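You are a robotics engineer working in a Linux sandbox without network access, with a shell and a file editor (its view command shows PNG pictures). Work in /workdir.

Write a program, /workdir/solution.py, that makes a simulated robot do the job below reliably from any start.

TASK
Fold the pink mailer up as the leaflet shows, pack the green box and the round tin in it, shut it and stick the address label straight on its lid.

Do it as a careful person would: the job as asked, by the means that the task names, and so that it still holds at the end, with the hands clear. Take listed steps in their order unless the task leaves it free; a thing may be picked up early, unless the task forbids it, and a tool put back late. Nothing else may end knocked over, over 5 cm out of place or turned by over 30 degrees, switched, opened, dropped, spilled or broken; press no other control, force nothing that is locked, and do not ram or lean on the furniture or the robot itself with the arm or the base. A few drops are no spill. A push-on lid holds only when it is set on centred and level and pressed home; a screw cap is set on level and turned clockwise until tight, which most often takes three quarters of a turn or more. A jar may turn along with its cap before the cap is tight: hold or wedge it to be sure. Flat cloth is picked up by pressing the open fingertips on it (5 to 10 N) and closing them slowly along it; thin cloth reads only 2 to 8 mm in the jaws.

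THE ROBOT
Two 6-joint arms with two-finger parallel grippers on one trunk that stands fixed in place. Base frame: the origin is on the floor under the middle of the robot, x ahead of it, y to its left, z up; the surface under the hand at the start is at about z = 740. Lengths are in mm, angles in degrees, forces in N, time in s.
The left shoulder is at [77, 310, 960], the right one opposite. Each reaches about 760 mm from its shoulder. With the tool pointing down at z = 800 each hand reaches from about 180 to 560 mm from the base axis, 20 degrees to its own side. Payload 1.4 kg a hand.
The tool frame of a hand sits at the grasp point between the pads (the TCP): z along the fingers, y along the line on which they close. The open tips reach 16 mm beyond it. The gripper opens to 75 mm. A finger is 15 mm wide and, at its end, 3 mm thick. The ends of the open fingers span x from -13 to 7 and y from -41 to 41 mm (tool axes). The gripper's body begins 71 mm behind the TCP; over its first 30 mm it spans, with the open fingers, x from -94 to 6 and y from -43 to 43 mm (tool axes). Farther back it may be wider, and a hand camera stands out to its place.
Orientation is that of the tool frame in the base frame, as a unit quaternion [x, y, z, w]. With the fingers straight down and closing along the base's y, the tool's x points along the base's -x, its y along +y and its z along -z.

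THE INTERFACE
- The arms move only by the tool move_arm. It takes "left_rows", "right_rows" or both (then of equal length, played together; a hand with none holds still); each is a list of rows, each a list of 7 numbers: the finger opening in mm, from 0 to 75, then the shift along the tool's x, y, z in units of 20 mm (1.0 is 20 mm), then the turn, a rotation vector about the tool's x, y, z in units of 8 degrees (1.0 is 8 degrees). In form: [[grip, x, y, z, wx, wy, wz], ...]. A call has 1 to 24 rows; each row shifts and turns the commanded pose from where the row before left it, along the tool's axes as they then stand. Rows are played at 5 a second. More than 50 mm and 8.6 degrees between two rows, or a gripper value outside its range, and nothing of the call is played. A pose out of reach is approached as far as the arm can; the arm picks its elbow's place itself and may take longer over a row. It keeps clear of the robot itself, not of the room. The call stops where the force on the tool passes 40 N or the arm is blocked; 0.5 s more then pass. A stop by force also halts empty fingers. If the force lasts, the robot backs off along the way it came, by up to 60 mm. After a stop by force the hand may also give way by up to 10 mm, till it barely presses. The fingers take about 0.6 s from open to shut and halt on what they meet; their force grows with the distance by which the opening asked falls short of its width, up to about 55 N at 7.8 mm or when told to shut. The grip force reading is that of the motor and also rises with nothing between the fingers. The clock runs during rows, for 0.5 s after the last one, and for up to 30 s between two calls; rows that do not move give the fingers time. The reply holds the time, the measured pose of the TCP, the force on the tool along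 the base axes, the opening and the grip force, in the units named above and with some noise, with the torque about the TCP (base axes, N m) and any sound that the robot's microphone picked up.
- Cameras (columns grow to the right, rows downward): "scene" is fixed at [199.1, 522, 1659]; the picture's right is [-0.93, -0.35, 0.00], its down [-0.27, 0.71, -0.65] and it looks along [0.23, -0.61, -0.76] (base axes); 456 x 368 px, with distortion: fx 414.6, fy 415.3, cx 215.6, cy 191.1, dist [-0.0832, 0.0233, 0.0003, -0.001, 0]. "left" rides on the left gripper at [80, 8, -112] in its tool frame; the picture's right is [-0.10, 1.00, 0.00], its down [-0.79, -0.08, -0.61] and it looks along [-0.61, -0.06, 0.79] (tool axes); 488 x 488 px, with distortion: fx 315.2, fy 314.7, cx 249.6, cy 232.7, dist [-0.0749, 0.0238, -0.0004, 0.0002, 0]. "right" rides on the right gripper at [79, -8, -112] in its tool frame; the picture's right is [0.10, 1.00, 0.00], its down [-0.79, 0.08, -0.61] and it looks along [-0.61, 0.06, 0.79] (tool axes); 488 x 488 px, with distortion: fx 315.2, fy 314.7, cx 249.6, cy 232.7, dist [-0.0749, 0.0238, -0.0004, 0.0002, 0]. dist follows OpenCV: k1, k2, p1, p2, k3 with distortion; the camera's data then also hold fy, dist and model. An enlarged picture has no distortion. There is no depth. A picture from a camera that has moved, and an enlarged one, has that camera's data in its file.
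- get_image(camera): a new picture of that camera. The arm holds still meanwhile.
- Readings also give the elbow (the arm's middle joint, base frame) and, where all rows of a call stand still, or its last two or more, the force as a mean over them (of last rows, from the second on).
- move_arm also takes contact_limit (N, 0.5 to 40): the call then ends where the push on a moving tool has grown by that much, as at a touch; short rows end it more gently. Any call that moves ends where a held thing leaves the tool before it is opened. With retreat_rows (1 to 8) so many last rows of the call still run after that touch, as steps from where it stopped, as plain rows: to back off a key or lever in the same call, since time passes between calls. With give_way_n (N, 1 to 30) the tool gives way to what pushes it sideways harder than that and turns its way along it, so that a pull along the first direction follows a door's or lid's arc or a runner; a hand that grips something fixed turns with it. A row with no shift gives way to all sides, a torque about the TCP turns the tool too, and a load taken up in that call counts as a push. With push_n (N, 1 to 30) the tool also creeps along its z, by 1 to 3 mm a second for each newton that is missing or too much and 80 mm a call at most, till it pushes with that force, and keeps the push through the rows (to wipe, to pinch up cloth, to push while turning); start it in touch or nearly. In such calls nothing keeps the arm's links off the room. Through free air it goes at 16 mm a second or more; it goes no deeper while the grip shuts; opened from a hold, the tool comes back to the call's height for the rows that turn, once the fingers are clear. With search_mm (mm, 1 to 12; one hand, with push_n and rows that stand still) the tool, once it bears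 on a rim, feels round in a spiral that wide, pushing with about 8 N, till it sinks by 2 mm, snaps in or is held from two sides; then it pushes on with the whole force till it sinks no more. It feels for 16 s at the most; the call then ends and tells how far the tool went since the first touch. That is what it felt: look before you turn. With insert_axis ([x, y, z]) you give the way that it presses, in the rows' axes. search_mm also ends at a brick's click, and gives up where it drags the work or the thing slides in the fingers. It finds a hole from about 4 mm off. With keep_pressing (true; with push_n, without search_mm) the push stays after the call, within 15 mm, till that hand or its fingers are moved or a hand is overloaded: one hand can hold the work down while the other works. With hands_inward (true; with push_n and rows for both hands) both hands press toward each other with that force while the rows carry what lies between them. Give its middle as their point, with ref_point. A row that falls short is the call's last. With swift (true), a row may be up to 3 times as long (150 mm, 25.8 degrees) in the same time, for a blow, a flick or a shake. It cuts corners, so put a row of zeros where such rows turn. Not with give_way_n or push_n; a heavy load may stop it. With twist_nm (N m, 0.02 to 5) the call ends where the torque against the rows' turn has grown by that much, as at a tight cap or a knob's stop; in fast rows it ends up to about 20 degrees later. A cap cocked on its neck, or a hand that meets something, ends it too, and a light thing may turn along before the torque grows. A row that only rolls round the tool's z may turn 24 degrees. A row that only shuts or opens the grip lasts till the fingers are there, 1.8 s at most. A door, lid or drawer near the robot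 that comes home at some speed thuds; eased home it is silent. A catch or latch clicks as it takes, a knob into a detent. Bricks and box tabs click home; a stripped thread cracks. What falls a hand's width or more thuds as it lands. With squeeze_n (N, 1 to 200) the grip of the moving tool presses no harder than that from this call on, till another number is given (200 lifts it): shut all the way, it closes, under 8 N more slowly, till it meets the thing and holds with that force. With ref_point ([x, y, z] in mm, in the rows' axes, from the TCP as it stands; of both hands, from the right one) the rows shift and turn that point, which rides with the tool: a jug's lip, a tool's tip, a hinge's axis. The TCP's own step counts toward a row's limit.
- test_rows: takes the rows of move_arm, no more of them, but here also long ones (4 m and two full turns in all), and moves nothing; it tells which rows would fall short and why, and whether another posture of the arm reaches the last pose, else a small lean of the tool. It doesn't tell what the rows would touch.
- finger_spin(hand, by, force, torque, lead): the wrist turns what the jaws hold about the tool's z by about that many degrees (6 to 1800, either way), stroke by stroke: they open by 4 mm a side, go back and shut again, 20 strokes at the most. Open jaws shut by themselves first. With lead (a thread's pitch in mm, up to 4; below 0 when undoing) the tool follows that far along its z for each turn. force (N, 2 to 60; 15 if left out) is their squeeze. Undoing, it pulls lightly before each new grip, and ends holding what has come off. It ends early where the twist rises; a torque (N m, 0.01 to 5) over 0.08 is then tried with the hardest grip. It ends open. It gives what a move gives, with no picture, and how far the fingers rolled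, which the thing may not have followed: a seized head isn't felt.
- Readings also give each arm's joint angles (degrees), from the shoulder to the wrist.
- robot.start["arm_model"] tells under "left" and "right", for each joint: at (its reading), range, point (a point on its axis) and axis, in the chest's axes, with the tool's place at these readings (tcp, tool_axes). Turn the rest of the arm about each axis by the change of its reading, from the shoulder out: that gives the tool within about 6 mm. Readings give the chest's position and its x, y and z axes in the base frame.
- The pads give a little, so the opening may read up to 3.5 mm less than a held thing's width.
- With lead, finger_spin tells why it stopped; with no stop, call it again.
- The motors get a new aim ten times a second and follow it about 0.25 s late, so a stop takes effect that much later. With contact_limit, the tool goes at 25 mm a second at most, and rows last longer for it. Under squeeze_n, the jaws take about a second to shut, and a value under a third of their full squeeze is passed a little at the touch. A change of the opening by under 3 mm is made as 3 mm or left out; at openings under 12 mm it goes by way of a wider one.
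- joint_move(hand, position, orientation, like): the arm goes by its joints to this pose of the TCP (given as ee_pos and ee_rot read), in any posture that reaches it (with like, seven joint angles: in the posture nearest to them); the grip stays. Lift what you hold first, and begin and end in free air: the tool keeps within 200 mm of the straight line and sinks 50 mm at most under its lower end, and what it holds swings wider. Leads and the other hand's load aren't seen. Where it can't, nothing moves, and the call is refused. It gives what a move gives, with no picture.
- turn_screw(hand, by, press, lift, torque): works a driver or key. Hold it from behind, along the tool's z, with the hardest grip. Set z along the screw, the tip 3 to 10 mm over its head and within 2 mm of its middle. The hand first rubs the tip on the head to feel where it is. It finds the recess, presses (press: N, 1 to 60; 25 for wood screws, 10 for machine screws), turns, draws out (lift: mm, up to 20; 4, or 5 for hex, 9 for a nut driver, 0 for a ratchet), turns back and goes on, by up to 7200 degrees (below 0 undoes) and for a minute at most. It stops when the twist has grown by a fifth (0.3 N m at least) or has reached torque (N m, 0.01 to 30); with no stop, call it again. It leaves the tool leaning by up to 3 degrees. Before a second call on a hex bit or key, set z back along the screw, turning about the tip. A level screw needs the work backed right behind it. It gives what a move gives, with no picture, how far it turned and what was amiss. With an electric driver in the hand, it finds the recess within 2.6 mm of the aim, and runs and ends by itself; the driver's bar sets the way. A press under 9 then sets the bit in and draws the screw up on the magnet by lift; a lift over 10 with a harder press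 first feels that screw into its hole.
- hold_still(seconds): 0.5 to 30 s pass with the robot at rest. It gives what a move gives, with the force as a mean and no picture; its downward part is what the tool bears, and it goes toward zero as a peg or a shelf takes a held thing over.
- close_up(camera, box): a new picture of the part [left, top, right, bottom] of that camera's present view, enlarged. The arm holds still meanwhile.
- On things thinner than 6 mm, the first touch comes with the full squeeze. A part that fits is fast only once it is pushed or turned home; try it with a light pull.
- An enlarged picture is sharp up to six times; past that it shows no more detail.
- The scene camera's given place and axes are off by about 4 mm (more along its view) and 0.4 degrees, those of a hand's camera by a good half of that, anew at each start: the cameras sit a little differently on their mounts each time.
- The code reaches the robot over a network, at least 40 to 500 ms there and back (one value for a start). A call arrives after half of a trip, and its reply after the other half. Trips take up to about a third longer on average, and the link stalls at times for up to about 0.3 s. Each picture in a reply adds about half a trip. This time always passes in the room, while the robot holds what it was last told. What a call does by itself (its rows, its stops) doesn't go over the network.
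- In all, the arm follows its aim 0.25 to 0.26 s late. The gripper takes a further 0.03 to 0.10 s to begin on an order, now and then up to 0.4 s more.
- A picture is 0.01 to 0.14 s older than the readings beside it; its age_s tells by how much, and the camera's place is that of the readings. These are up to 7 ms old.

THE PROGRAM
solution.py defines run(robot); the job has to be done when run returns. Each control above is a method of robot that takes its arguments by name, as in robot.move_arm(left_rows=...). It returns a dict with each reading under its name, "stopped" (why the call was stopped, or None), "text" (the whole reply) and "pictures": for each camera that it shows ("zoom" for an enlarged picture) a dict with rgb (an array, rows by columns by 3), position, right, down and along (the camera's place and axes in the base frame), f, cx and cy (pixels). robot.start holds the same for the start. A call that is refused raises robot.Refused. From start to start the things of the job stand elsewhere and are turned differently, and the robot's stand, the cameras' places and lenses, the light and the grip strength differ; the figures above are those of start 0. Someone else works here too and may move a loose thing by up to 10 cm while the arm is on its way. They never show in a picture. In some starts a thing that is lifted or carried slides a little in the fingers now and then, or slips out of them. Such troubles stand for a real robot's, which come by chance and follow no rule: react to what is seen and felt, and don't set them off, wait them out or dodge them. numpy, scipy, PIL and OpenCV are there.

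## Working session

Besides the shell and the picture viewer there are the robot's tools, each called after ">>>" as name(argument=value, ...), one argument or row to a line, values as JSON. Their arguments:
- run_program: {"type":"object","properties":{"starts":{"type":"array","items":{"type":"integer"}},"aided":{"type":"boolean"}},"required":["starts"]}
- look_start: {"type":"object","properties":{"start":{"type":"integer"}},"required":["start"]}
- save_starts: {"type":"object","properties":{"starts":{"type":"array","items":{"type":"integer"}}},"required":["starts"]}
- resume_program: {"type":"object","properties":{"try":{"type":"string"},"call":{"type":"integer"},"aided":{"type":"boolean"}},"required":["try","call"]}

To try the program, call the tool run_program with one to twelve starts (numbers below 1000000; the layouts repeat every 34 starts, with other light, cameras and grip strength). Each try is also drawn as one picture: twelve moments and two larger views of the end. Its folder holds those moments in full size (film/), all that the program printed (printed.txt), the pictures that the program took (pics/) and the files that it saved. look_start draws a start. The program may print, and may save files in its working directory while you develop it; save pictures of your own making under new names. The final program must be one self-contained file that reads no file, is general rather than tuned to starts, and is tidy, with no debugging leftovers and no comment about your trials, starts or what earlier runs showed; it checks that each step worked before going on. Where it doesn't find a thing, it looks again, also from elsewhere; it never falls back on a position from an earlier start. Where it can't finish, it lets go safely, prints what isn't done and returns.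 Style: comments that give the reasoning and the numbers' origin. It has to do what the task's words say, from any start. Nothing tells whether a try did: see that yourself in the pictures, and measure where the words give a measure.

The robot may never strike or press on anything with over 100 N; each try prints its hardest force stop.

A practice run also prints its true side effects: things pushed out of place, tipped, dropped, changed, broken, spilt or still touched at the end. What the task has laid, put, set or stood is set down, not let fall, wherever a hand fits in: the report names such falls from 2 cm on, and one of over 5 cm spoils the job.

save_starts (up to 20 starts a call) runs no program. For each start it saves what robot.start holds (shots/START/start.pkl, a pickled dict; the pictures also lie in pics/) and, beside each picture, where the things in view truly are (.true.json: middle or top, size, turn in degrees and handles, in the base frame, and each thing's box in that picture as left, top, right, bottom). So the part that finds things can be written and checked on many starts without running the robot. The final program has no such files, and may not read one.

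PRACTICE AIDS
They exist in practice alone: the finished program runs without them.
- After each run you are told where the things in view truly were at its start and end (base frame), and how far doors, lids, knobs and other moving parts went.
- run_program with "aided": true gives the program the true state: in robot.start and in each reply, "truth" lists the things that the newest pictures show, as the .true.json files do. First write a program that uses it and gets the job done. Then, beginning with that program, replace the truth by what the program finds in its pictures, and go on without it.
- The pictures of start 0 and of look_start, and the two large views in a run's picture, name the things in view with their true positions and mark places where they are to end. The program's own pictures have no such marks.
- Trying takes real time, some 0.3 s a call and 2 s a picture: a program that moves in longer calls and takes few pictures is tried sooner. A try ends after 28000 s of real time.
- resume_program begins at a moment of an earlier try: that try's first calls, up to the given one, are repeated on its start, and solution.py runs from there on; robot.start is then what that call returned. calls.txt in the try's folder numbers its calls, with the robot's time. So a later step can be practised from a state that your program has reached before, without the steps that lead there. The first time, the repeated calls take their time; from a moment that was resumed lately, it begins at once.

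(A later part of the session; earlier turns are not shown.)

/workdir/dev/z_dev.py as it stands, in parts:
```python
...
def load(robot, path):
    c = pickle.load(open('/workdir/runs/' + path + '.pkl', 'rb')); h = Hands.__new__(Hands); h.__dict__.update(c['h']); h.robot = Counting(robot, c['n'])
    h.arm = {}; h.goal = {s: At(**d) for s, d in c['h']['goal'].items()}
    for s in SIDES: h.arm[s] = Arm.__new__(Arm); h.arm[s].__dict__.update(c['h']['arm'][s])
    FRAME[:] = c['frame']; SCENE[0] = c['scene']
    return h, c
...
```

View /workdir/tmp/a.png

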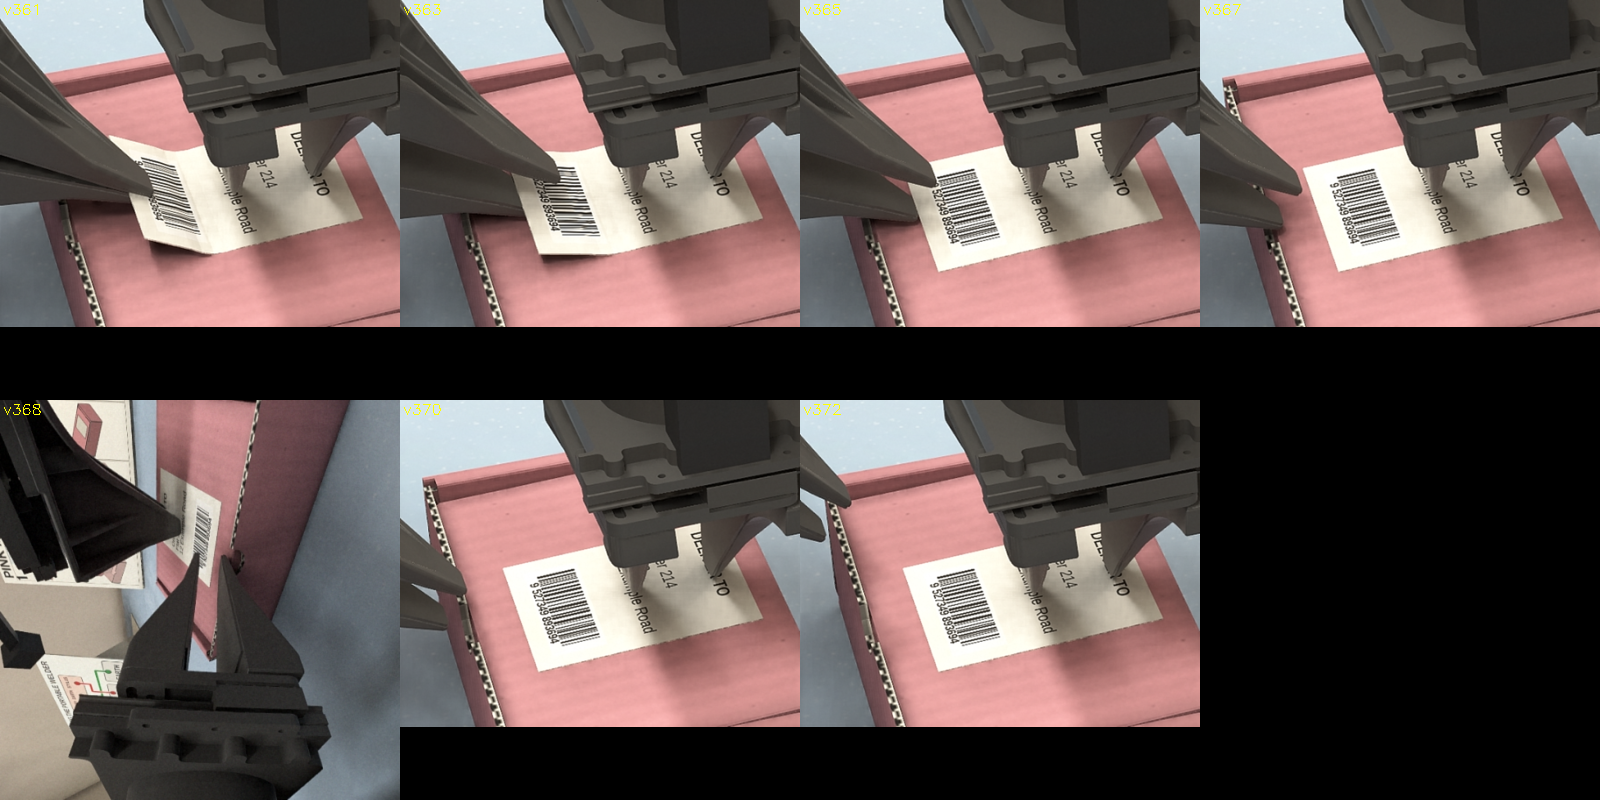

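```bash
cd /workdir && sed -n 62,112p tmp/lib.py; for r in 033 034 039 041 051; do echo "=== $r"; sed -n '/^def w_(a)/,$p' runs/${r}_start5/solution.py | awk '/^def (run|rear)/{p=1} p' | head -45; done
```

```text
    h.move(**{side:[onwall(j,side,88,0,**G)]*3},speed=80)
    j.mailer=Mailer(vec(*xy,740),rz(yaw),m.folds); FRAME[:]=j.mailer.origin,j.mailer.R
    h.move(**{side:[onwall(j,side,88,0,press=5,**G)]})
def under(j,side,o,s=24,lean=None,g=56,F=1.5,u=-22,pitch=None,az=180):
    pitch=np.interp(o,[20,70],[15,24]) if pitch is None else pitch
    lean=np.interp(o,[20,90],[48,30]) if lean is None else lean
    v,z=88.3+121*cosd(o)+1.4*sind(o),1.4+121*sind(o)-1.4*cosd(o); a=max(o,90-lean)
    return jaw(j,side,v-s*cosd(a),z-s*sind(a),lean,g,u=u,pitch=pitch,F=(F*sind(o),F*cosd(o)),az=az)
def tgrip(j,side,o,t,g,F=0,rho=2.5,out=0,u=-24,pitch=17):
    return oninner(j,side,o,t,g,r=rho-6.8,u=u,pitch=pitch,F=(-F*sind(o),-F*cosd(o)),out=out,t=t)
def upper(j,side,v,z,lean,g,F=(0,0),u=-16,pitch=21):
    return jaw(j,side,v+g*cosd(lean),z-g*sind(lean),lean,g,u=u,pitch=pitch,F=F)
def corner(j,side,o,s,lean,g,F=0,gap=0,u=-22,pitch=16):
    v,z=88.3+58*cosd(o)+(1.4+gap)*sind(o),1.4+58*sind(o)-(1.4+gap)*cosd(o); a=max(o,90-lean)
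    return jaw(j,side,v-s*cosd(a),z-s*sind(a),lean,g,u=u,pitch=pitch,F=(F*sind(o),F*cosd(o)))
def side_roll(j,s,holder):
    h=j.hands; k=1 if s=='left' else -1; mv=lambda way,**kw: h.move(**{s:way},**kw); n=lambda o,t=0,i=0: {s+'_outer':o,s+'_top':t,s+'_inner':i}
    G=lambda *a,**kw: tgrip(j,s,*a,**kw); C=lambda *a,**kw: corner(j,s,*a,**kw)
    S=lambda v,z,lean,g,F=(0,0),u=-16,pitch=21: jaw(j,s,v,z,lean,g,u=u,pitch=pitch,F=F)
    w=under(j,s,11,F=0); out=j.mailer.R@vec(0,38*k,4)
    h.move(**{s:[At(w.tip+out+[0,0,70],w.R,56),At(w.tip+out)],('right' if k>0 else 'left'):[holder(1)]}); mv([w],speed=60); j.note()
    h.move(**{('right' if k>0 else 'left'):[holder(0)]},speed=50); j.note(**n(11))
    mv([under(j,s,o,g=44,pitch=16,lean=46) for o in (20,32,44)]+[C(45,-2,45,40,1.5)],speed=80); j.note(**n(45))
    mv([G(45,0,0)]*4,options=dict(squeeze_n=30)); j.note()
    mv([G(38,30,0,3),G(28,70,0,4),G(50,40,0,-1),G(70,20,0,-2,pitch=19),G(90,0,0,-3,pitch=19)],speed=70); j.note(**n(90))
    mv([G(70,15,0),G(50,28,0),G(50,28,30),G(50,28,30,out=75)],options=dict(squeeze_n=200)); expect(j,**n(46,30)); j.look()
    P=dict(u=-22,pitch=16)
    mv([S(205,80,35,50,**P),S(195,34,45,50,**P),S(150,28,46,50,**P),C(44,15,46,50,1),C(60,12,46,50,2),C(75,11,44,50,2.5,pitch=19),C(90,10,38,48,3,u=-16,pitch=21)],speed=80); j.note(**n(90,60))
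    mv([S(90,45,20,44,(2,-2)),S(90,36,8,44,(1,-2)),S(90,26,0,37,(0,-1.5)),S(90,14,0,32)],speed=50); j.note(**n(90,90,60))
    R=held(180,20); A=lambda z,g,f=0: j.at((-14,85*k,z),R,g,(0,0,-f))
    mv([S(90,14,0,20),S(90,15,0,10),A(16,0),A(16,0)],options=dict(squeeze_n=50)); j.note(**n(90,70,110))
    mv([A(16,22),A(28,22)]); mv([A(28,0)]*5,options=dict(squeeze_n=6))
    mv([A(22,0,12)]*2,speed=30); j.note(**n(90,85,95))
    mv([A(22,26),j.at((-20,85*k,90))],options=dict(squeeze_n=200)); j.look()
W_=dict(v=45,pitch=42,hz=36)
def letgo(j,side,**k):
    s=1 if side=='left' else -1
    return [onwall(j,side,88,30,**k),onwall(j,side,88,30,out=80,**k),j.at((-30,190*s,150))]
def lifted(j,side,dz,**k):
    m=j.mailer; j.mailer=Mailer(m.origin+[0,0,dz],m.R,m.folds); up=onwall(j,side,88,0,**k); j.mailer=m; return up
def flap_up(j,s,o_):
    h=j.hands; k=1 if s=='left' else -1; mv=lambda way,**kw: h.move(**{s:way},**kw); n=lambda o,t=0,i=0: {s+'_outer':o,s+'_top':t,s+'_inner':i}
    G=lambda *a,**kw: tgrip(j,s,*a,**kw); C=lambda *a,**kw: corner(j,s,*a,**kw)
    w=under(j,s,11,F=0); out=j.mailer.R@vec(0,38*k,4)
    h.move(**{s:[At(w.tip+out+[0,0,70],w.R,56),At(w.tip+out)],o_:[lifted(j,o_,33,**W_)]}); mv([w],speed=60); j.note()
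    h.move(**{o_:[onwall(j,o_,88,0,**W_),onwall(j,o_,88,0,press=5,**W_)]},speed=50); j.note(**n(11))
    mv([under(j,s,o,g=44,pitch=16,lean=46) for o in (20,32,44)]+[C(45,-2,45,40,1.5)],speed=80); j.note(**n(45))
    mv([G(45,0,0)]*4,options=dict(squeeze_n=30)); j.note()
    mv([G(38,30,0,3),G(28,70,0,4),G(50,40,0,-1),G(70,20,0,-2,pitch=19),G(90,0,0,-3,pitch=19)],speed=70); j.note(**n(90))
    mv([G(70,15,0),G(50,28,0),G(50,28,30),G(50,28,30,out=75)],options=dict(squeeze_n=200)); expect(j,**n(46,30)); j.look()
def roll(j,s):
=== 033
def rear(j,B,L,s,plane,g,v,p,f=0,gap=0,d=86):
    R=held(90,p,plane-90); up=w_(plane); n=vec(sind(plane),0,-cosd(plane))
    e=vec(54,v,1.4)+58*w_(B)+d*w_(L)
    return j.at(e+n*(gap-g/2)-up*s,R,g,(-f,0,0))
def run(robot):
    j=job(robot); h=j.hands
    a,b=j.hold_base('right',-20,-65,pitch=30)
    h.move(right=a[:1],left=[j.at((70,140,120),held(90,5),75)])
    h.move(right=a[1:]); h.move(right=b,speed=40)
    j.pinch('left','back',(41,79),(109.7,97),90,3,lean=44); expect(j,back=10); j.look(); keep(j,'s0')
    B0=j.mailer.folds['back']; s0=144*sind(B0)
    w=rear(j,B0,B0,s0,88,75,121,32,gap=7)
    h.move(left=[At(w.tip+[0,0,60],w.R,75),At(w.tip+[0,0,12])]); h.move(left=[At(w.tip-[0,0,3]),At(w.tip-[0,0,1])],speed=40); j.note()
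    h.move(left=[rear(j,B0,B0,s0-2,88,75,121,32,f=1.5)],speed=40); j.note(); keep(j,'s1')
    def P_(B):
        fl=22*min(B-B0,33)/33+0.16*max(B-B0-33,0)
        return rear(j,B,B+fl,np.interp(B,[B0,B0+5,30,55],[s0-2,s0+3,s0+5,32]),88,np.interp(B,[35,65],[75,45]),np.interp(B,[20,50],[121,100]),np.interp(B,[20,50],[32,45]),f=1.5)
    for lo,hi in ((B0+2,26),(28,47),(50,71)):
        h.move(left=[P_(B) for B in np.arange(lo,hi,4.)],speed=60); j.note()
    keep(j,'s2')
=== 034
def run(robot):
    j=back(robot,'033_start5/s2'); h=j.hands
    h.move(left=[lid(j,88,97,45,100,(-1,0,0),-21,90),lid(j,88,97,45,62,(-1,0,0),-21,90)],speed=60); j.note()
    h.move(left=[lid(j,90,93,20,62,off=-8)]+[lid(j,90,92,0)]*4,speed=60); j.note()
    h.move(left=[lid(j,90,90,0,push=(-1,0,-9),M=130)],speed=60); j.note()
    h.move(right=[At(h.pose('right')[0]+[0,0,3]),j.at((-20,-70,50)),j.at((-20,-230,140))]); j.note(); keep(j,'s0')
    h.move(left=[lid(j,B,B,0,push=(0,0,-9),M=130+(B-90)*2) for B in (100,110,120)],speed=60); j.note()
    h.move(left=[lid(j,B,B,0,push=(0,0,-10),M=130+(B-90)*3) for B in (130,138)],speed=60); j.note()
    h.move(left=[lid(j,B,B,0,push=(0,0,-(B-70)/7),M=(B-80)*3) for B in (125,110,95)],speed=60); j.note()
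    h.move(left=[lid(j,88,88,0,shift=(25,0,0))],speed=60); j.note(); keep(j,'s1')
    h.move(left=[lid(j,88,88,50,shift=(25,0,0))]*3+[lid(j,88,88,50,shift=(25,0,0),out=100)]); j.look(); keep(j,'s2')
=== 039
def run(robot):
    j=back(robot,'034_start5/s0'); h=j.hands
    sh=(35,20,0)
    h.move(left=[lid(j,90,90,0,shift=(0,0,2)),lid(j,90,90,0,shift=(35,20,2)),lid(j,90,90,0,push=(0,0,-9),M=130,shift=sh)],speed=80); j.note()
    h.move(left=[lid(j,B,B,0,push=(0,0,-9),M=130+(B-90)*4,shift=sh) for B in (100,110,120,130,140)],speed=80); j.note()
    wait(h,14); j.note()
    h.move(left=[lid(j,B,B,0,push=(0,0,-(B-70)/7),M=(B-80)*3,shift=sh) for B in (125,110,95)]+[lid(j,85,85,0,shift=(25,20,0))],speed=80)
    h.move(left=[lid(j,85,85,50,shift=(25,20,0))]*3+[lid(j,85,85,50,shift=(25,20,0),out=100)]); expect(j,back=79); 
    if DRY: j.mailer.origin+=[20,20,0]
    j.look(); keep(j,'s0')
    a,b=j.hold_base('left',22,58,pitch=42,grip=38)
    h.move(left=[j.at((22,200,170),held(90,42),38),j.at((22,110,110))]+a,right=[j.at((-79,-65,90),held(-90,10),75)]); h.move(left=b,speed=40); j.note()
    j.pinch('right','front',(-41.5,-60),(-111.5,-60),-90,12,lean=34); expect(j,front=13); j.look(); keep(j,'s1')
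    F0=j.mailer.folds['front']; s0=57.5*sind(F0)
    w=fr(j,F0,s0,-12,50,0,gap=7)
    h.move(right=[At(w.tip+[0,0,45],w.R,50),At(w.tip+[0,0,10])]); h.move(right=[At(w.tip-[0,0,1]),At(w.tip+[0,0,1])],speed=40)
    def P_(t): return fr(j,t,np.interp(t,[F0,40,90],[s0+1,16,15]),np.interp(t,[30,80,135],[-12,0,10]),np.interp(t,[40,90],[50,30]),np.interp(t,[F0,50,90,135],[1.5,4.5,5.5,7]))
    for lo,hi in ((F0,36),(40,56),(60,76),(80,101),(105,141)):
        ts=np.arange(lo,hi,5.); h.move(right=[P_(t) for t in ts],speed=60); log('cmd',ts[-1]); j.note(front=ts[-1])
    wait(h,14); j.note()
    h.move(right=[P_(t) for t in (125,110)]+[fr(j,t,15,0,30,0) for t in (95,80,70)],speed=60)
    h.move(right=[At(h.goal['right'].tip+[0,0,50])]); expect(j,front=79); j.look(); keep(j,'s2')
=== 041
def run(robot):
    j=back(robot,'039_start5/s1'); h=j.hands
    for k in range(2):
        ok=j.pinch('right','front',(-111.5,-68),180,-90,14,lean=32,dwell=2); expect(j,front=13); j.look(); log('caught',ok)
        if ok: break
    keep(j,'s0')
    if not ok: return
    F0=j.mailer.folds['front']; s0=57.5*sind(F0)
    w=fr(j,F0,s0,-12,50,0,gap=7)
    h.move(right=[At(w.tip+[0,0,45],w.R,50),At(w.tip+[0,0,10])]); h.move(right=[At(w.tip-[0,0,1]),At(w.tip+[0,0,1])],speed=40)
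    def P_(t): return fr(j,t,np.interp(t,[F0,40,90],[s0+1,16,15]),np.interp(t,[30,80,135],[-12,0,10]),np.interp(t,[40,90],[50,30]),np.interp(t,[F0,50,90,135],[1.5,4,5,6]))
    for lo,hi in ((F0,36),(40,56),(60,76),(80,101),(105,141)):
        ts=np.arange(lo,hi,5.); h.move(right=[P_(t) for t in ts],speed=60); log('cmd',ts[-1]); j.note(front=ts[-1])
    wait(h,12); j.note()
    h.move(right=[P_(t) for t in (125,110)]+[fr(j,t,15,0,30,0) for t in (95,80,70)],speed=60)
    h.move(right=[At(h.goal['right'].tip+[0,0,50])]); expect(j,front=79); j.look(); keep(j,'s1')
=== 051
def run(robot):
    j=back(robot,'041_start5/s1'); h=j.hands
    def P_(t): return fr(j,t,15,np.interp(t,[30,80,135],[-12,0,10]),40,np.interp(t,[70,90,135],[0,4,6]))
    w=P_(70); h.move(right=[At(w.tip+[0,0,40],w.R,40),w])
    h.move(right=[P_(t) for t in (80,95,110,125,136)],speed=70); j.note(front=136)
    w=P_(136); M=j.mailer.R
    def push(f):
        p=M@vec(.42,0,-.9)*f; return At(w.tip,w.R,40,p,cross(-20*M[:,0],p))
    for f in (12,20,28):
        h.move(right=[push(f)]*2); j.note()
    wait(h,10); j.note()
    h.move(right=[P_(t) for t in (136,125,110)]+[fr(j,t,15,0,30,0) for t in (95,80,70)],speed=60)
    h.move(right=[At(h.goal['right'].tip+[0,0,50])]); expect(j,front=79); j.look(); keep(j,'s1')
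```

```bash
cd /workdir && cat dev/vis0.py tmp/cal.py tmp/mkcal.py; ls dev tmp; sed -n '/^def run/,$p' runs/005_start5/solution.py
```

```text
from scipy.optimize import least_squares
from scipy.ndimage import map_coordinates
def arc(cu,cv,r,a0,a1,n): return [(cu+r*np.cos(a),cv+r*np.sin(a)) for a in np.radians(np.linspace(a0,a1,n))]
HALF=arc(-111.5,0,10,0,90,5)+[(-111.5,85.5),(-110.3,85.5),(-108.5,110.3),(-94.5,135),(-61,135),(-57,131),(-57,88),(-55.5,92),(-55.5,147),(-51.2,147),(-48.4,209.4),(-38,209.4),(-36,212.5),(-20,212.5),(-18,209.4),(18,209.4),(20,212.5),(36,212.5),(38,209.4),(48.4,209.4),(51.2,147),(55.5,147),(55.5,92),(57,88),(57,131),(61,135),(94.5,135),(108.5,110.3),(110.3,85.5),(111.8,85.5),(111.8,77.5),(114,77.5),(115.5,84),(119,92),(126,102),(136,110.5),(147,118.5),(159,126),(193,126),(209,77.5),(216,77.5),(216,72.5)]+arc(250,54,18.5,90,0,7)+[(268.5,0)]
OUT=np.array(HALF+[(u,-v) for u,v in HALF[-2:0:-1]])
SLOTS=[np.array([(a*17,b*79.6),(a*40,b*79.6),(a*40,b*84.4),(a*17,b*84.4)]) for a in(1,-1) for b in(1,-1)]
def samples(poly,step,hole=False,trim=2):
    P=[];N=[];I=[]
    ar=np.sum(poly[:,0]*np.roll(poly[:,1],-1)-poly[:,1]*np.roll(poly[:,0],-1)); sg=np.sign(ar)*(-1 if hole else 1)
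    for i,(a,b) in enumerate(zip(poly,np.roll(poly,-1,0))):
        L=np.linalg.norm(b-a)
        if L<4.5: continue
        d=(b-a)/L; n=max(1,int(L/step))
        for t in trim+(np.arange(n)+.5)/n*(L-2*trim): P.append(a+d*t);N.append(sg*np.array([d[1],-d[0]]));I.append(i)
    return np.array(P),np.array(N),np.array(I)
def proj(p,C,c,X):
    d=(X-c)@C; z=np.maximum(d[...,2],1e-3); x=d[...,0]/z; y=d[...,1]/z
    if 'dist' in p:
        k=p['dist']; r2=np.minimum(x*x+y*y,2); f=1+k[0]*r2+k[1]*r2*r2
        x,y=x*f+2*k[2]*x*y+k[3]*(r2+2*x*x), y*f+k[2]*(r2+2*y*y)+2*k[3]*x*y
    return np.stack([p['f']*x+p['cx'],p.get('fy',p['f'])*y+p['cy']],-1)
def cam(p): return Rot.from_matrix(np.array([p['right'],p['down'],p['along']]).T).as_matrix(),np.array(p['position'],float)
def pinkness(rgb):
    f=rgb.astype('f4'); return f[...,0]-f[...,1]
import sys
for f in('base0','kin0','vis0'): exec(open(f'dev/{f}.py').read())
run,sn,o,yaw=sys.argv[1],sys.argv[2],np.array(eval(sys.argv[3])),float(sys.argv[4])
st=pickle.load(open(f'shots/{sn}/start.pkl','rb')); L=pickle.load(open(f'runs/{run}/log.pkl','rb'))
P,N,I=samples(OUT,5); keep=~((np.abs(np.abs(P[:,0])-56)<2)&(np.abs(P[:,1])<137))&~(np.abs(P[:,1])>211); P,N,I=P[keep],N[keep],I[keep]
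nout=len(P)
for s in SLOTS:
    p,n,i=samples(s,5,True); P=np.vstack([P,p]);N=np.vstack([N,n]);I=np.r_[I,i+200]
M=rz(yaw); X=np.c_[P,0*P[:,0]]@M.T+o; NX=np.c_[N,0*P[:,0]]@M.T
res=[]; segs={}
for j,l in enumerate(L):
    p=l['pic']; C0,c0=cam(p); pk=pinkness(p['rgb']); H,W=pk.shape
    lvl=np.percentile(pk[pk>25],60); mask=(pk>lvl*.45)
    dark=cv2.erode((p['rgb'].max(2)<90).astype('u1'),np.ones((7,7),'u1')); dark=cv2.dilate(dark,np.ones((13,13),'u1'))
    def pose(x): return Rot.from_rotvec(x[:3],degrees=True).as_matrix()@C0,c0+x[3:]
    sm=cv2.GaussianBlur(mask.astype('f4'),(0,0),2)
    def score(x):
        C,c=pose(x); a=proj(p,C,c,X[:nout:2]-4*NX[:nout:2]); b=proj(p,C,c,X[:nout:2]+4*NX[:nout:2])
        return (map_coordinates(sm,a.T[::-1],order=0)-map_coordinates(sm,b.T[::-1],order=0,cval=1)).clip(0).sum()
    g=np.arange(-7,7.1,1.4); cand=[np.r_[C0@[a,b,c],0,0,0] for a in g for b in g for c in(-4,0,4)]
    x=max(cand,key=score)
    for rng in(14,10,6,4,2.5,2):
        C,c=pose(x); a=proj(p,C,c,X); t=proj(p,C,c,X+np.cross([0,0,1],NX))-a; n=np.c_[t[:,1],-t[:,0]]; n/=np.linalg.norm(n,axis=1)[:,None]
        n*=np.sign(((proj(p,C,c,X+NX)-a)*n).sum(1))[:,None]
        ts=np.arange(-rng-1,rng+1.01,.25); pts=a[:,None]+ts[None,:,None]*n[:,None]
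        v=map_coordinates(p['rgb'][...,0].astype('f4')*.5+pk,pts.reshape(-1,2).T[::-1],order=1).reshape(len(a),-1)
        gr=v[:,:-8]-v[:,8:]; k=gr.argmax(1); gm=gr.max(1)
        w=np.clip(gr-.6*gm[:,None],0,None)*(np.abs(np.arange(gr.shape[1])[None]-k[:,None])<8); d=(w*ts[4:-4]).sum(1)/(w.sum(1)+1e-6)
        ok=(gm>25)&(a.min(1)>3)&(a[:,0]<W-4)&(a[:,1]<H-4)&(map_coordinates(dark,a.T[::-1],order=0)==0)&(map_coordinates(sm,(a-3*n).T[::-1],order=1)>.4)
        tgt=a+d[:,None]*n
        def r(x):
            C,c=pose(x); return np.r_[((proj(p,C,c,X[ok])-tgt[ok])*n[ok]).sum(1),x[:3]/20,x[3:]/60]
        s=least_squares(r,x,loss='cauchy',f_scale=rng/5); x=s.x
    e=r(x)[:-6]; cov=np.linalg.inv(s.jac.T@s.jac)*.1
    for i,ee,sc in zip(I[ok],e,np.linalg.norm(proj(p,C,c,X+NX)-a,axis=1)[ok]):
        if abs(ee)<2.5: segs.setdefault(i,[]).append(-ee/sc)
    C,c=pose(x); h=l['cam']
    if h!='scene':
        tp=np.array(l['read'][h+'_ee_pos']); dp=c+C@C0.T@(tp-c0)-tp
        res.append(dict(h=h,x=x,C=C,c=c,C0=C0,c0=c0,read=l['read'],cov=cov,n=ok.sum(),e=np.median(abs(e)),X=X[ok],tgt=tgt[ok],nn=n[ok],pic={k:v for k,v in p.items() if k!='rgb'}))
    else: dp=0
    if j%3==0: print(h,ok.sum(),'%.2f'%np.median(abs(e)),x[:3],'cam',x[3:],'tcp',dp,'sd',np.sqrt(np.diag(cov))[3:])
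n=len(HALF)
print([(int(i),tuple(OUT[i].round(1).tolist()),round(float(np.median(segs[i]+segs.get(len(OUT)-1-i,[]))),2)) for i in sorted(segs) if i<n-1], [(int(i),round(float(np.median(segs[i])),2)) for i in sorted(segs) if i>=200])
pickle.dump(res,open(f'tmp/res{sn}.pkl','wb'))
import pickle
exec(open('dev/a_core.py').read()); np.set_printoptions(precision=2,suppress=True,linewidth=200)
for sn,o,yaw in(('14',[321,-39.2,740],4.4),('5',[338,-79.3,740],2.2)):
  st=pickle.load(open(f'shots/{sn}/start.pkl','rb')); res=pickle.load(open(f'tmp/res{sn}.pkl','rb')); out={'frame':[np.array(o,float),rz(yaw)]}
  for h in SIDES:
    k=Arm(st,h); D=[r for r in res if r['h']==h and r['n']>60 and r['e']<.3]
    for r in D:
        r['q']=np.array(r['read'][h+'_joint angles'])[Arm.USED]; r['fk']=k.chain(r['q'])[:2]; r['tau']=k.gravity(r['q'])
        r['W']=np.linalg.cholesky(np.linalg.inv(r['cov']+np.diag([.1]*3+[.4]*3)**2)).T
    def err(x,r):
        p,R,_,_=k.real(r['q'],x,r['tau']); p0,R0=r['fk']
        C=R@turn(x[24:27])@R0.T@r['C0']; c=p+R@(R0.T@(r['c0']-p0)+x[27:30])
        return np.r_[turn_of(r['C']@C.T),r['c']-c]
    s=least_squares(lambda x:np.r_[np.concatenate([r['W']@err(x,r) for r in D]),(x-Arm.USUAL)/Arm.SPREAD],Arm.USUAL,loss='soft_l1')
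    E=np.array([err(s.x,r) for r in D]); print(sn,h,np.sqrt((E**2).mean(0)),s.x[18:]); out[h]=s.x
  pickle.dump(out,open(f'dev/cal{sn}.pkl','wb'))
dev:
a_core.py
b_move.py
base0.py
c_shape.py
cal14.pkl
cal5.pkl
d_model.py
exp.py
h_fold.py
kin0.py
vis0.py
z_dev.py

tmp:
a.png
b.png
cal.py
dry
e.py
fit.py
geo.py
lay.pkl
lay.py
lib.py
m0.png
m1.png
m2.png
maps.py
mkcal.py
mont.py
o1.py
pre.py
rect.png
rect.py
res14.pkl
res5.pkl
s0.png
t.py
tab.py
def run(robot):
    b=B(robot); rng=np.random.default_rng(1)
    m=[t for t in robot.start['truth'] if t['name']=='pink mailer'][0]; c=np.array(m['centre'])
    park={'left':([260,400,980],DOWN,75),'right':([260,-400,980],DOWN,75)}
    b.go(**park); b.pic('scene')
    for h,sg in(('right',1),('left',-1)):
        k=Kin(robot.start,h); n=0
        while n<22:
            q0=np.array(b.last[h+'_joint angles'])[Kin.USED]
            p=c+[rng.uniform(-90,130),rng.uniform(-140,140),rng.uniform(70,190)]
            R=Rot.from_rotvec(np.r_[rng.uniform(-40,40,2),0],degrees=True).as_matrix()@rz(sg*rng.uniform(-40,120))@DOWN
            cam=p+R@[80,0,-112]; al=R@[-.45,0,.89]; hit=cam+al*(743-cam[2])/al[2]
            if al[2]>-.65 or np.linalg.norm(hit-c-[40,0,0])>110: continue
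            p0,R0=b.cmd[h]; w=Rot.from_matrix(R0.T@R).as_rotvec(); q=q0; ok=True
            if np.linalg.norm(w)>2: continue
            for f in np.linspace(0,1,8)[1:]:
                q,mg=k.ik(p0+(p-p0)*f,R0@Rot.from_rotvec(w*f).as_matrix(),q)
                ok&=mg>4
            if not ok or k.fk(q)[2][4:,0].max()>560: continue
            b.go(**{h:(p,R,75)}); b.pic(h); n+=1
        b.go(**{h:(c+[0,-sg*100,200],DOWN,75)}); b.go(**{h:park[h]})
    b.save()
```

```bash
cd /workdir && sed -n 112,124p tmp/lib.py | cut -c1-260; cat tmp/t.py tmp/pre.py | cut -c1-240; python3 - <<'E'
import json,glob,numpy as np
for n in range(34):
    T={}
    for f in glob.glob(f'shots/{n}/pics/*.true.json'):
        d=json.load(open(f))
        for t in (d if isinstance(d,list) else d.get('things',d)): T[t['name']]=t
    import pickle
    st=pickle.load(open(f'shots/{n}/start.pkl','rb'))
    g=lambda k: (T[k]['centre'][:2],T[k]['yaw']) if k in T else None
    print(n,'M',g('pink mailer')[0],g('pink mailer')[1]+90,'G',g('green box'),'T',g('round tin') and g('round tin')[0],'L',g('address label'),'cam',np.round(st['pictures']['scene']['position']).tolist())
E
```

```text
def roll(j,s):
    h=j.hands; k=1 if s=='left' else -1; mv=lambda way,**kw: h.move(**{s:way},**kw); n=lambda o,t=0,i=0: {s+'_outer':o,s+'_top':t,s+'_inner':i}
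    C=lambda *a,**kw: corner(j,s,*a,**kw)
    S=lambda v,z,lean,g,F=(0,0),u=-16,pitch=21: jaw(j,s,v,z,lean,g,u=u,pitch=pitch,F=F)
    P=dict(u=-22,pitch=16); U=lambda *a: upper(j,s,*a,**P)
    mv([U(178,120,35,10),U(180,92,42,20),U(160,66,46,40),S(153,28,46,50,**P),C(44,15,46,50,1),C(60,12,46,50,2),C(75,11,44,50,2.5,pitch=19),C(90,10,38,48,3,u=-16,pitch=21)],speed=80); j.note(**n(90,60))
    mv([S(90,45,20,44,(2,-2)),S(90,36,8,44,(1,-2)),S(90,26,0,37,(0,-1.5)),S(90,14,0,32)],speed=50); j.note(**n(90,90,60))
    R=held(180,20); A=lambda z,g,f=0: j.at((-14,85*k,z),R,g,(0,0,-f))
    mv([S(90,14,0,20),S(90,15,0,10),A(16,0),A(16,0)],options=dict(squeeze_n=50)); j.note(**n(90,70,110))
    mv([A(16,22),A(26,22)]); mv([A(26,0)]*5,options=dict(squeeze_n=6))
    mv([A(21,0,12)]*2,speed=30); j.note(**n(90,85,95))
    mv([A(21,26),j.at((-20,85*k,90))],options=dict(squeeze_n=200)); j.look()
def take_lid(j):
import pickle,numpy as np,cv2
exec(open('dev/a_core.py').read()+open('dev/d_model.py').read())
L=pickle.load(open('tmp/lay.pkl','rb')); ims=[]
for n in range(34):
    im=np.full((190,270,3),255,np.uint8); px=lambda p: np.int32(np.c_[(480-np.array(p)[:,1])*.28,(800-np.array(p)[:,0])*.28])
    for x in range(200,800,100): cv2.polylines(im,[px([[x,-500],[x,500]])],0,(225,225,225))
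    for y in range(-400,500,100): cv2.polylines(im,[px([[100,y],[800,y]])],0,(225,225,225) if y else (150,150,150))
    d=L[n]; M=Mailer([*d['o'],740],rz(d['yaw']))
    for k,(R,t) in M.frames().items(): cv2.fillPoly(im,[px(PANELS[k][3]@R.T+t)],(200,170,255))
    def rect(c,yaw,a,b,col): cv2.fillPoly(im,[px(np.array([[a,b,0],[a,-b,0],[-a,-b,0],[-a,b,0]])/2@rz(yaw).T+c)],col)
    rect(*d['green box'],107,42,(0,140,0)); cv2.circle(im,px([d['round tin'][0]])[0].tolist(),6,(120,120,120),-1)
    c,y=d['address label']; rect(c+rz(y)@[0,43,0],y,118,120,(40,40,40)); rect(c,y,60,80,(0,220,220))
    cv2.putText(im,str(n),(2,14),0,.5,(0,0,0)); ims.append(cv2.copyMakeBorder(im,0,1,0,1,0))
ims+=[ims[0]*0]*2
cv2.imwrite('tmp/a.png',np.vstack([np.hstack(ims[i:i+6]) for i in range(0,36,6)]))
import os; os.environ['DRY']='1'; os.chdir('/workdir/tmp/dry')
exec(open('/workdir/solution.py').read())
st=pickle.load(open('/workdir/shots/5/start.pkl','rb'))
class R: start=st; Refused=RuntimeError
h=Hands(Counting(R()))
LAY=[]
for i in range(34):
    T_={}
    for cc in ['scene','left','right']:
        for t in json.load(open(f'/workdir/shots/{i}/pics/000_{cc}.true.json'))['things']: T_[t['name']]=t
    t=T_['pink mailer']; LAY.append((*t['centre'][:2],t['yaw']+90))
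def best(s,at):
    sg=1 if s=='left' else -1
    return max((h.arm[s].solve(at.tip-TIP*at.R[:,2],at.R,vec(*q0)) for q0 in((30*sg,30,80,30,90,0),(10*sg,60,60,60,60,-40*sg))),key=lambda r:r[1])
0 M [363.0, -50.0] 19.0 G ([606.0, 183.0], -89.0) T [441.0, 180.0] L ([565.0, -370.0], -96.0) cam [199.0, 522.0, 1659.0]
1 M [381.0, -84.0] 16.0 G ([426.0, 186.0], -1.0) T [552.0, 274.0] L ([527.0, -247.0], -91.0) cam [-26.0, 923.0, 1539.0]
2 M [346.0, 55.0] 3.0 G ([425.0, 331.0], 131.0) T [609.0, 404.0] L ([477.0, -170.0], -73.0) cam [-118.0, 911.0, 1654.0]
3 M [308.0, -15.0] -21.0 G ([514.0, 250.0], 96.0) T [596.0, 182.0] L ([483.0, -226.0], -105.0) cam [217.0, 119.0, 1829.0]
4 M [359.0, -36.0] -9.0 G ([570.0, 184.0], -32.0) T [362.0, 266.0] L ([499.0, -314.0], -103.0) cam [277.0, -124.0, 1771.0]
5 M [338.0, -79.0] 2.0 G ([502.0, 187.0], -137.0) T [325.0, 218.0] L ([443.0, -295.0], -103.0) cam [215.0, -738.0, 1363.0]
6 M [361.0, 15.0] -12.0 G ([520.0, 198.0], -87.0) T [606.0, 348.0] L ([531.0, -266.0], -78.0) cam [89.0, 967.0, 1640.0]
7 M [248.0, 101.0] 1.0 G ([447.0, 350.0], 48.0) T [390.0, 248.0] L ([369.0, -230.0], -97.0) cam [103.0, -627.0, 1401.0]
8 M [341.0, 7.0] 5.0 G ([580.0, 238.0], 89.0) T [431.0, 259.0] L ([522.0, -184.0], -100.0) cam [314.0, -988.0, 1572.0]
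9 M [269.0, 58.0] 11.0 G ([514.0, 303.0], -47.0) T [415.0, 272.0] L ([431.0, -188.0], -107.0) cam [157.0, -630.0, 1322.0]
10 M [318.0, -14.0] 29.0 G ([331.0, 224.0], 104.0) T [469.0, 269.0] L ([389.0, -299.0], -103.0) cam [116.0, -586.0, 1502.0]
11 M [254.0, 8.0] -9.0 G ([299.0, 326.0], 64.0) T [427.0, 235.0] L ([467.0, -218.0], -71.0) cam [28.0, 709.0, 1388.0]
12 M [287.0, 158.0] -14.0 G ([622.0, 277.0], -11.0) T [440.0, 356.0] L ([458.0, -166.0], -88.0) cam [-230.0, -682.0, 2169.0]
13 M [387.0, -132.0] -2.0 G ([576.0, 78.0], -14.0) T [566.0, 206.0] L ([519.0, -357.0], -72.0) cam [179.0, 527.0, 1634.0]
14 M [321.0, -39.0] 4.0 G ([362.0, 203.0], -12.0) T [467.0, 218.0] L ([453.0, -302.0], -99.0) cam [121.0, -98.0, 1742.0]
15 M [292.0, 85.0] -9.0 G ([476.0, 333.0], 50.0) T [327.0, 390.0] L ([400.0, -173.0], -104.0) cam [105.0, 744.0, 1380.0]
16 M [367.0, 27.0] 2.0 G ([564.0, 251.0], -98.0) T [359.0, 327.0] L ([520.0, -229.0], -92.0) cam [-90.0, -1242.0, 1733.0]
17 M [341.0, 26.0] -20.0 G ([685.0, 156.0], 10.0) T [513.0, 249.0] L ([522.0, -232.0], -89.0) cam [345.0, -673.0, 1446.0]
18 M [361.0, 5.0] -10.0 G ([558.0, 310.0], 7.0) T [490.0, 207.0] L ([533.0, -210.0], -103.0) cam [-32.0, 923.0, 1549.0]
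19 M [223.0, 42.0] 22.0 G ([405.0, 283.0], 177.0) T [439.0, 360.0] L ([433.0, -193.0], -108.0) cam [186.0, 27.0, 1741.0]
20 M [311.0, -7.0] -17.0 G ([494.0, 173.0], 19.0) T [612.0, 70.0] L ([498.0, -279.0], -113.0) cam [-264.0, -1467.0, 2272.0]
21 M [291.0, -22.0] -6.0 G ([252.0, 284.0], 143.0) T [589.0, 294.0] L ([416.0, -275.0], -101.0) cam [172.0, -598.0, 1542.0]
22 M [263.0, 41.0] -8.0 G ([448.0, 240.0], -8.0) T [383.0, 351.0] L ([470.0, -242.0], -93.0) cam [36.0, 564.0, 1510.0]
23 M [313.0, -69.0] -18.0 G ([476.0, 231.0], -79.0) T [592.0, 221.0] L ([464.0, -284.0], -112.0) cam [146.0, 109.0, 1823.0]
24 M [232.0, 50.0] -2.0 G ([560.0, 126.0], -105.0) T [586.0, 279.0] L ([473.0, -257.0], -61.0) cam [145.0, -230.0, 1755.0]
25 M [285.0, 62.0] -21.0 G ([426.0, 304.0], -15.0) T [571.0, 246.0] L ([437.0, -203.0], -115.0) cam [202.0, -653.0, 1380.0]
26 M [415.0, 54.0] 38.0 G ([658.0, 354.0], 125.0) T [374.0, 332.0] L ([570.0, -231.0], -69.0) cam [48.0, 782.0, 1820.0]
27 M [245.0, 32.0] 20.0 G ([495.0, 322.0], -170.0) T [565.0, 203.0] L ([394.0, -195.0], -90.0) cam [133.0, -85.0, 1723.0]
28 M [358.0, -22.0] 31.0 G ([560.0, 218.0], 161.0) T [510.0, 322.0] L ([539.0, -182.0], -86.0) cam [-115.0, -393.0, 1861.0]
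29 M [343.0, 20.0] 4.0 G ([640.0, 177.0], 2.0) T [502.0, 313.0] L ([569.0, -251.0], -86.0) cam [245.0, -660.0, 1429.0]
30 M [350.0, -115.0] 15.0 G ([278.0, 175.0], -81.0) T [413.0, 131.0] L ([469.0, -290.0], -118.0) cam [68.0, 641.0, 1334.0]
31 M [222.0, 97.0] 2.0 G ([359.0, 336.0], 109.0) T [505.0, 323.0] L ([429.0, -215.0], -70.0) cam [150.0, 18.0, 1837.0]
32 M [291.0, -116.0] 17.0 G ([395.0, 136.0], -163.0) T [499.0, 190.0] L ([418.0, -318.0], -84.0) cam [131.0, -734.0, 1348.0]
33 M [314.0, 82.0] 14.0 G ([545.0, 356.0], 40.0) T [432.0, 307.0] L ([468.0, -134.0], -117.0) cam [103.0, 1014.0, 1610.0]
```

```bash
cd /workdir && python3 tmp/t.py && python3 - <<'E'
import cv2,numpy as np
ims=[cv2.resize(cv2.imread(f'shots/{n}/pics/000_scene.png'),(342,276)) for n in range(34)]
for n,i in enumerate(ims): cv2.putText(i,str(n),(4,18),0,.6,(0,255,255),2)
ims+=[ims[0]*0]*2
cv2.imwrite('tmp/b.png',np.vstack([np.hstack(ims[i:i+6]) for i in range(0,36,6)]))
E
```

```text
(no output)
```

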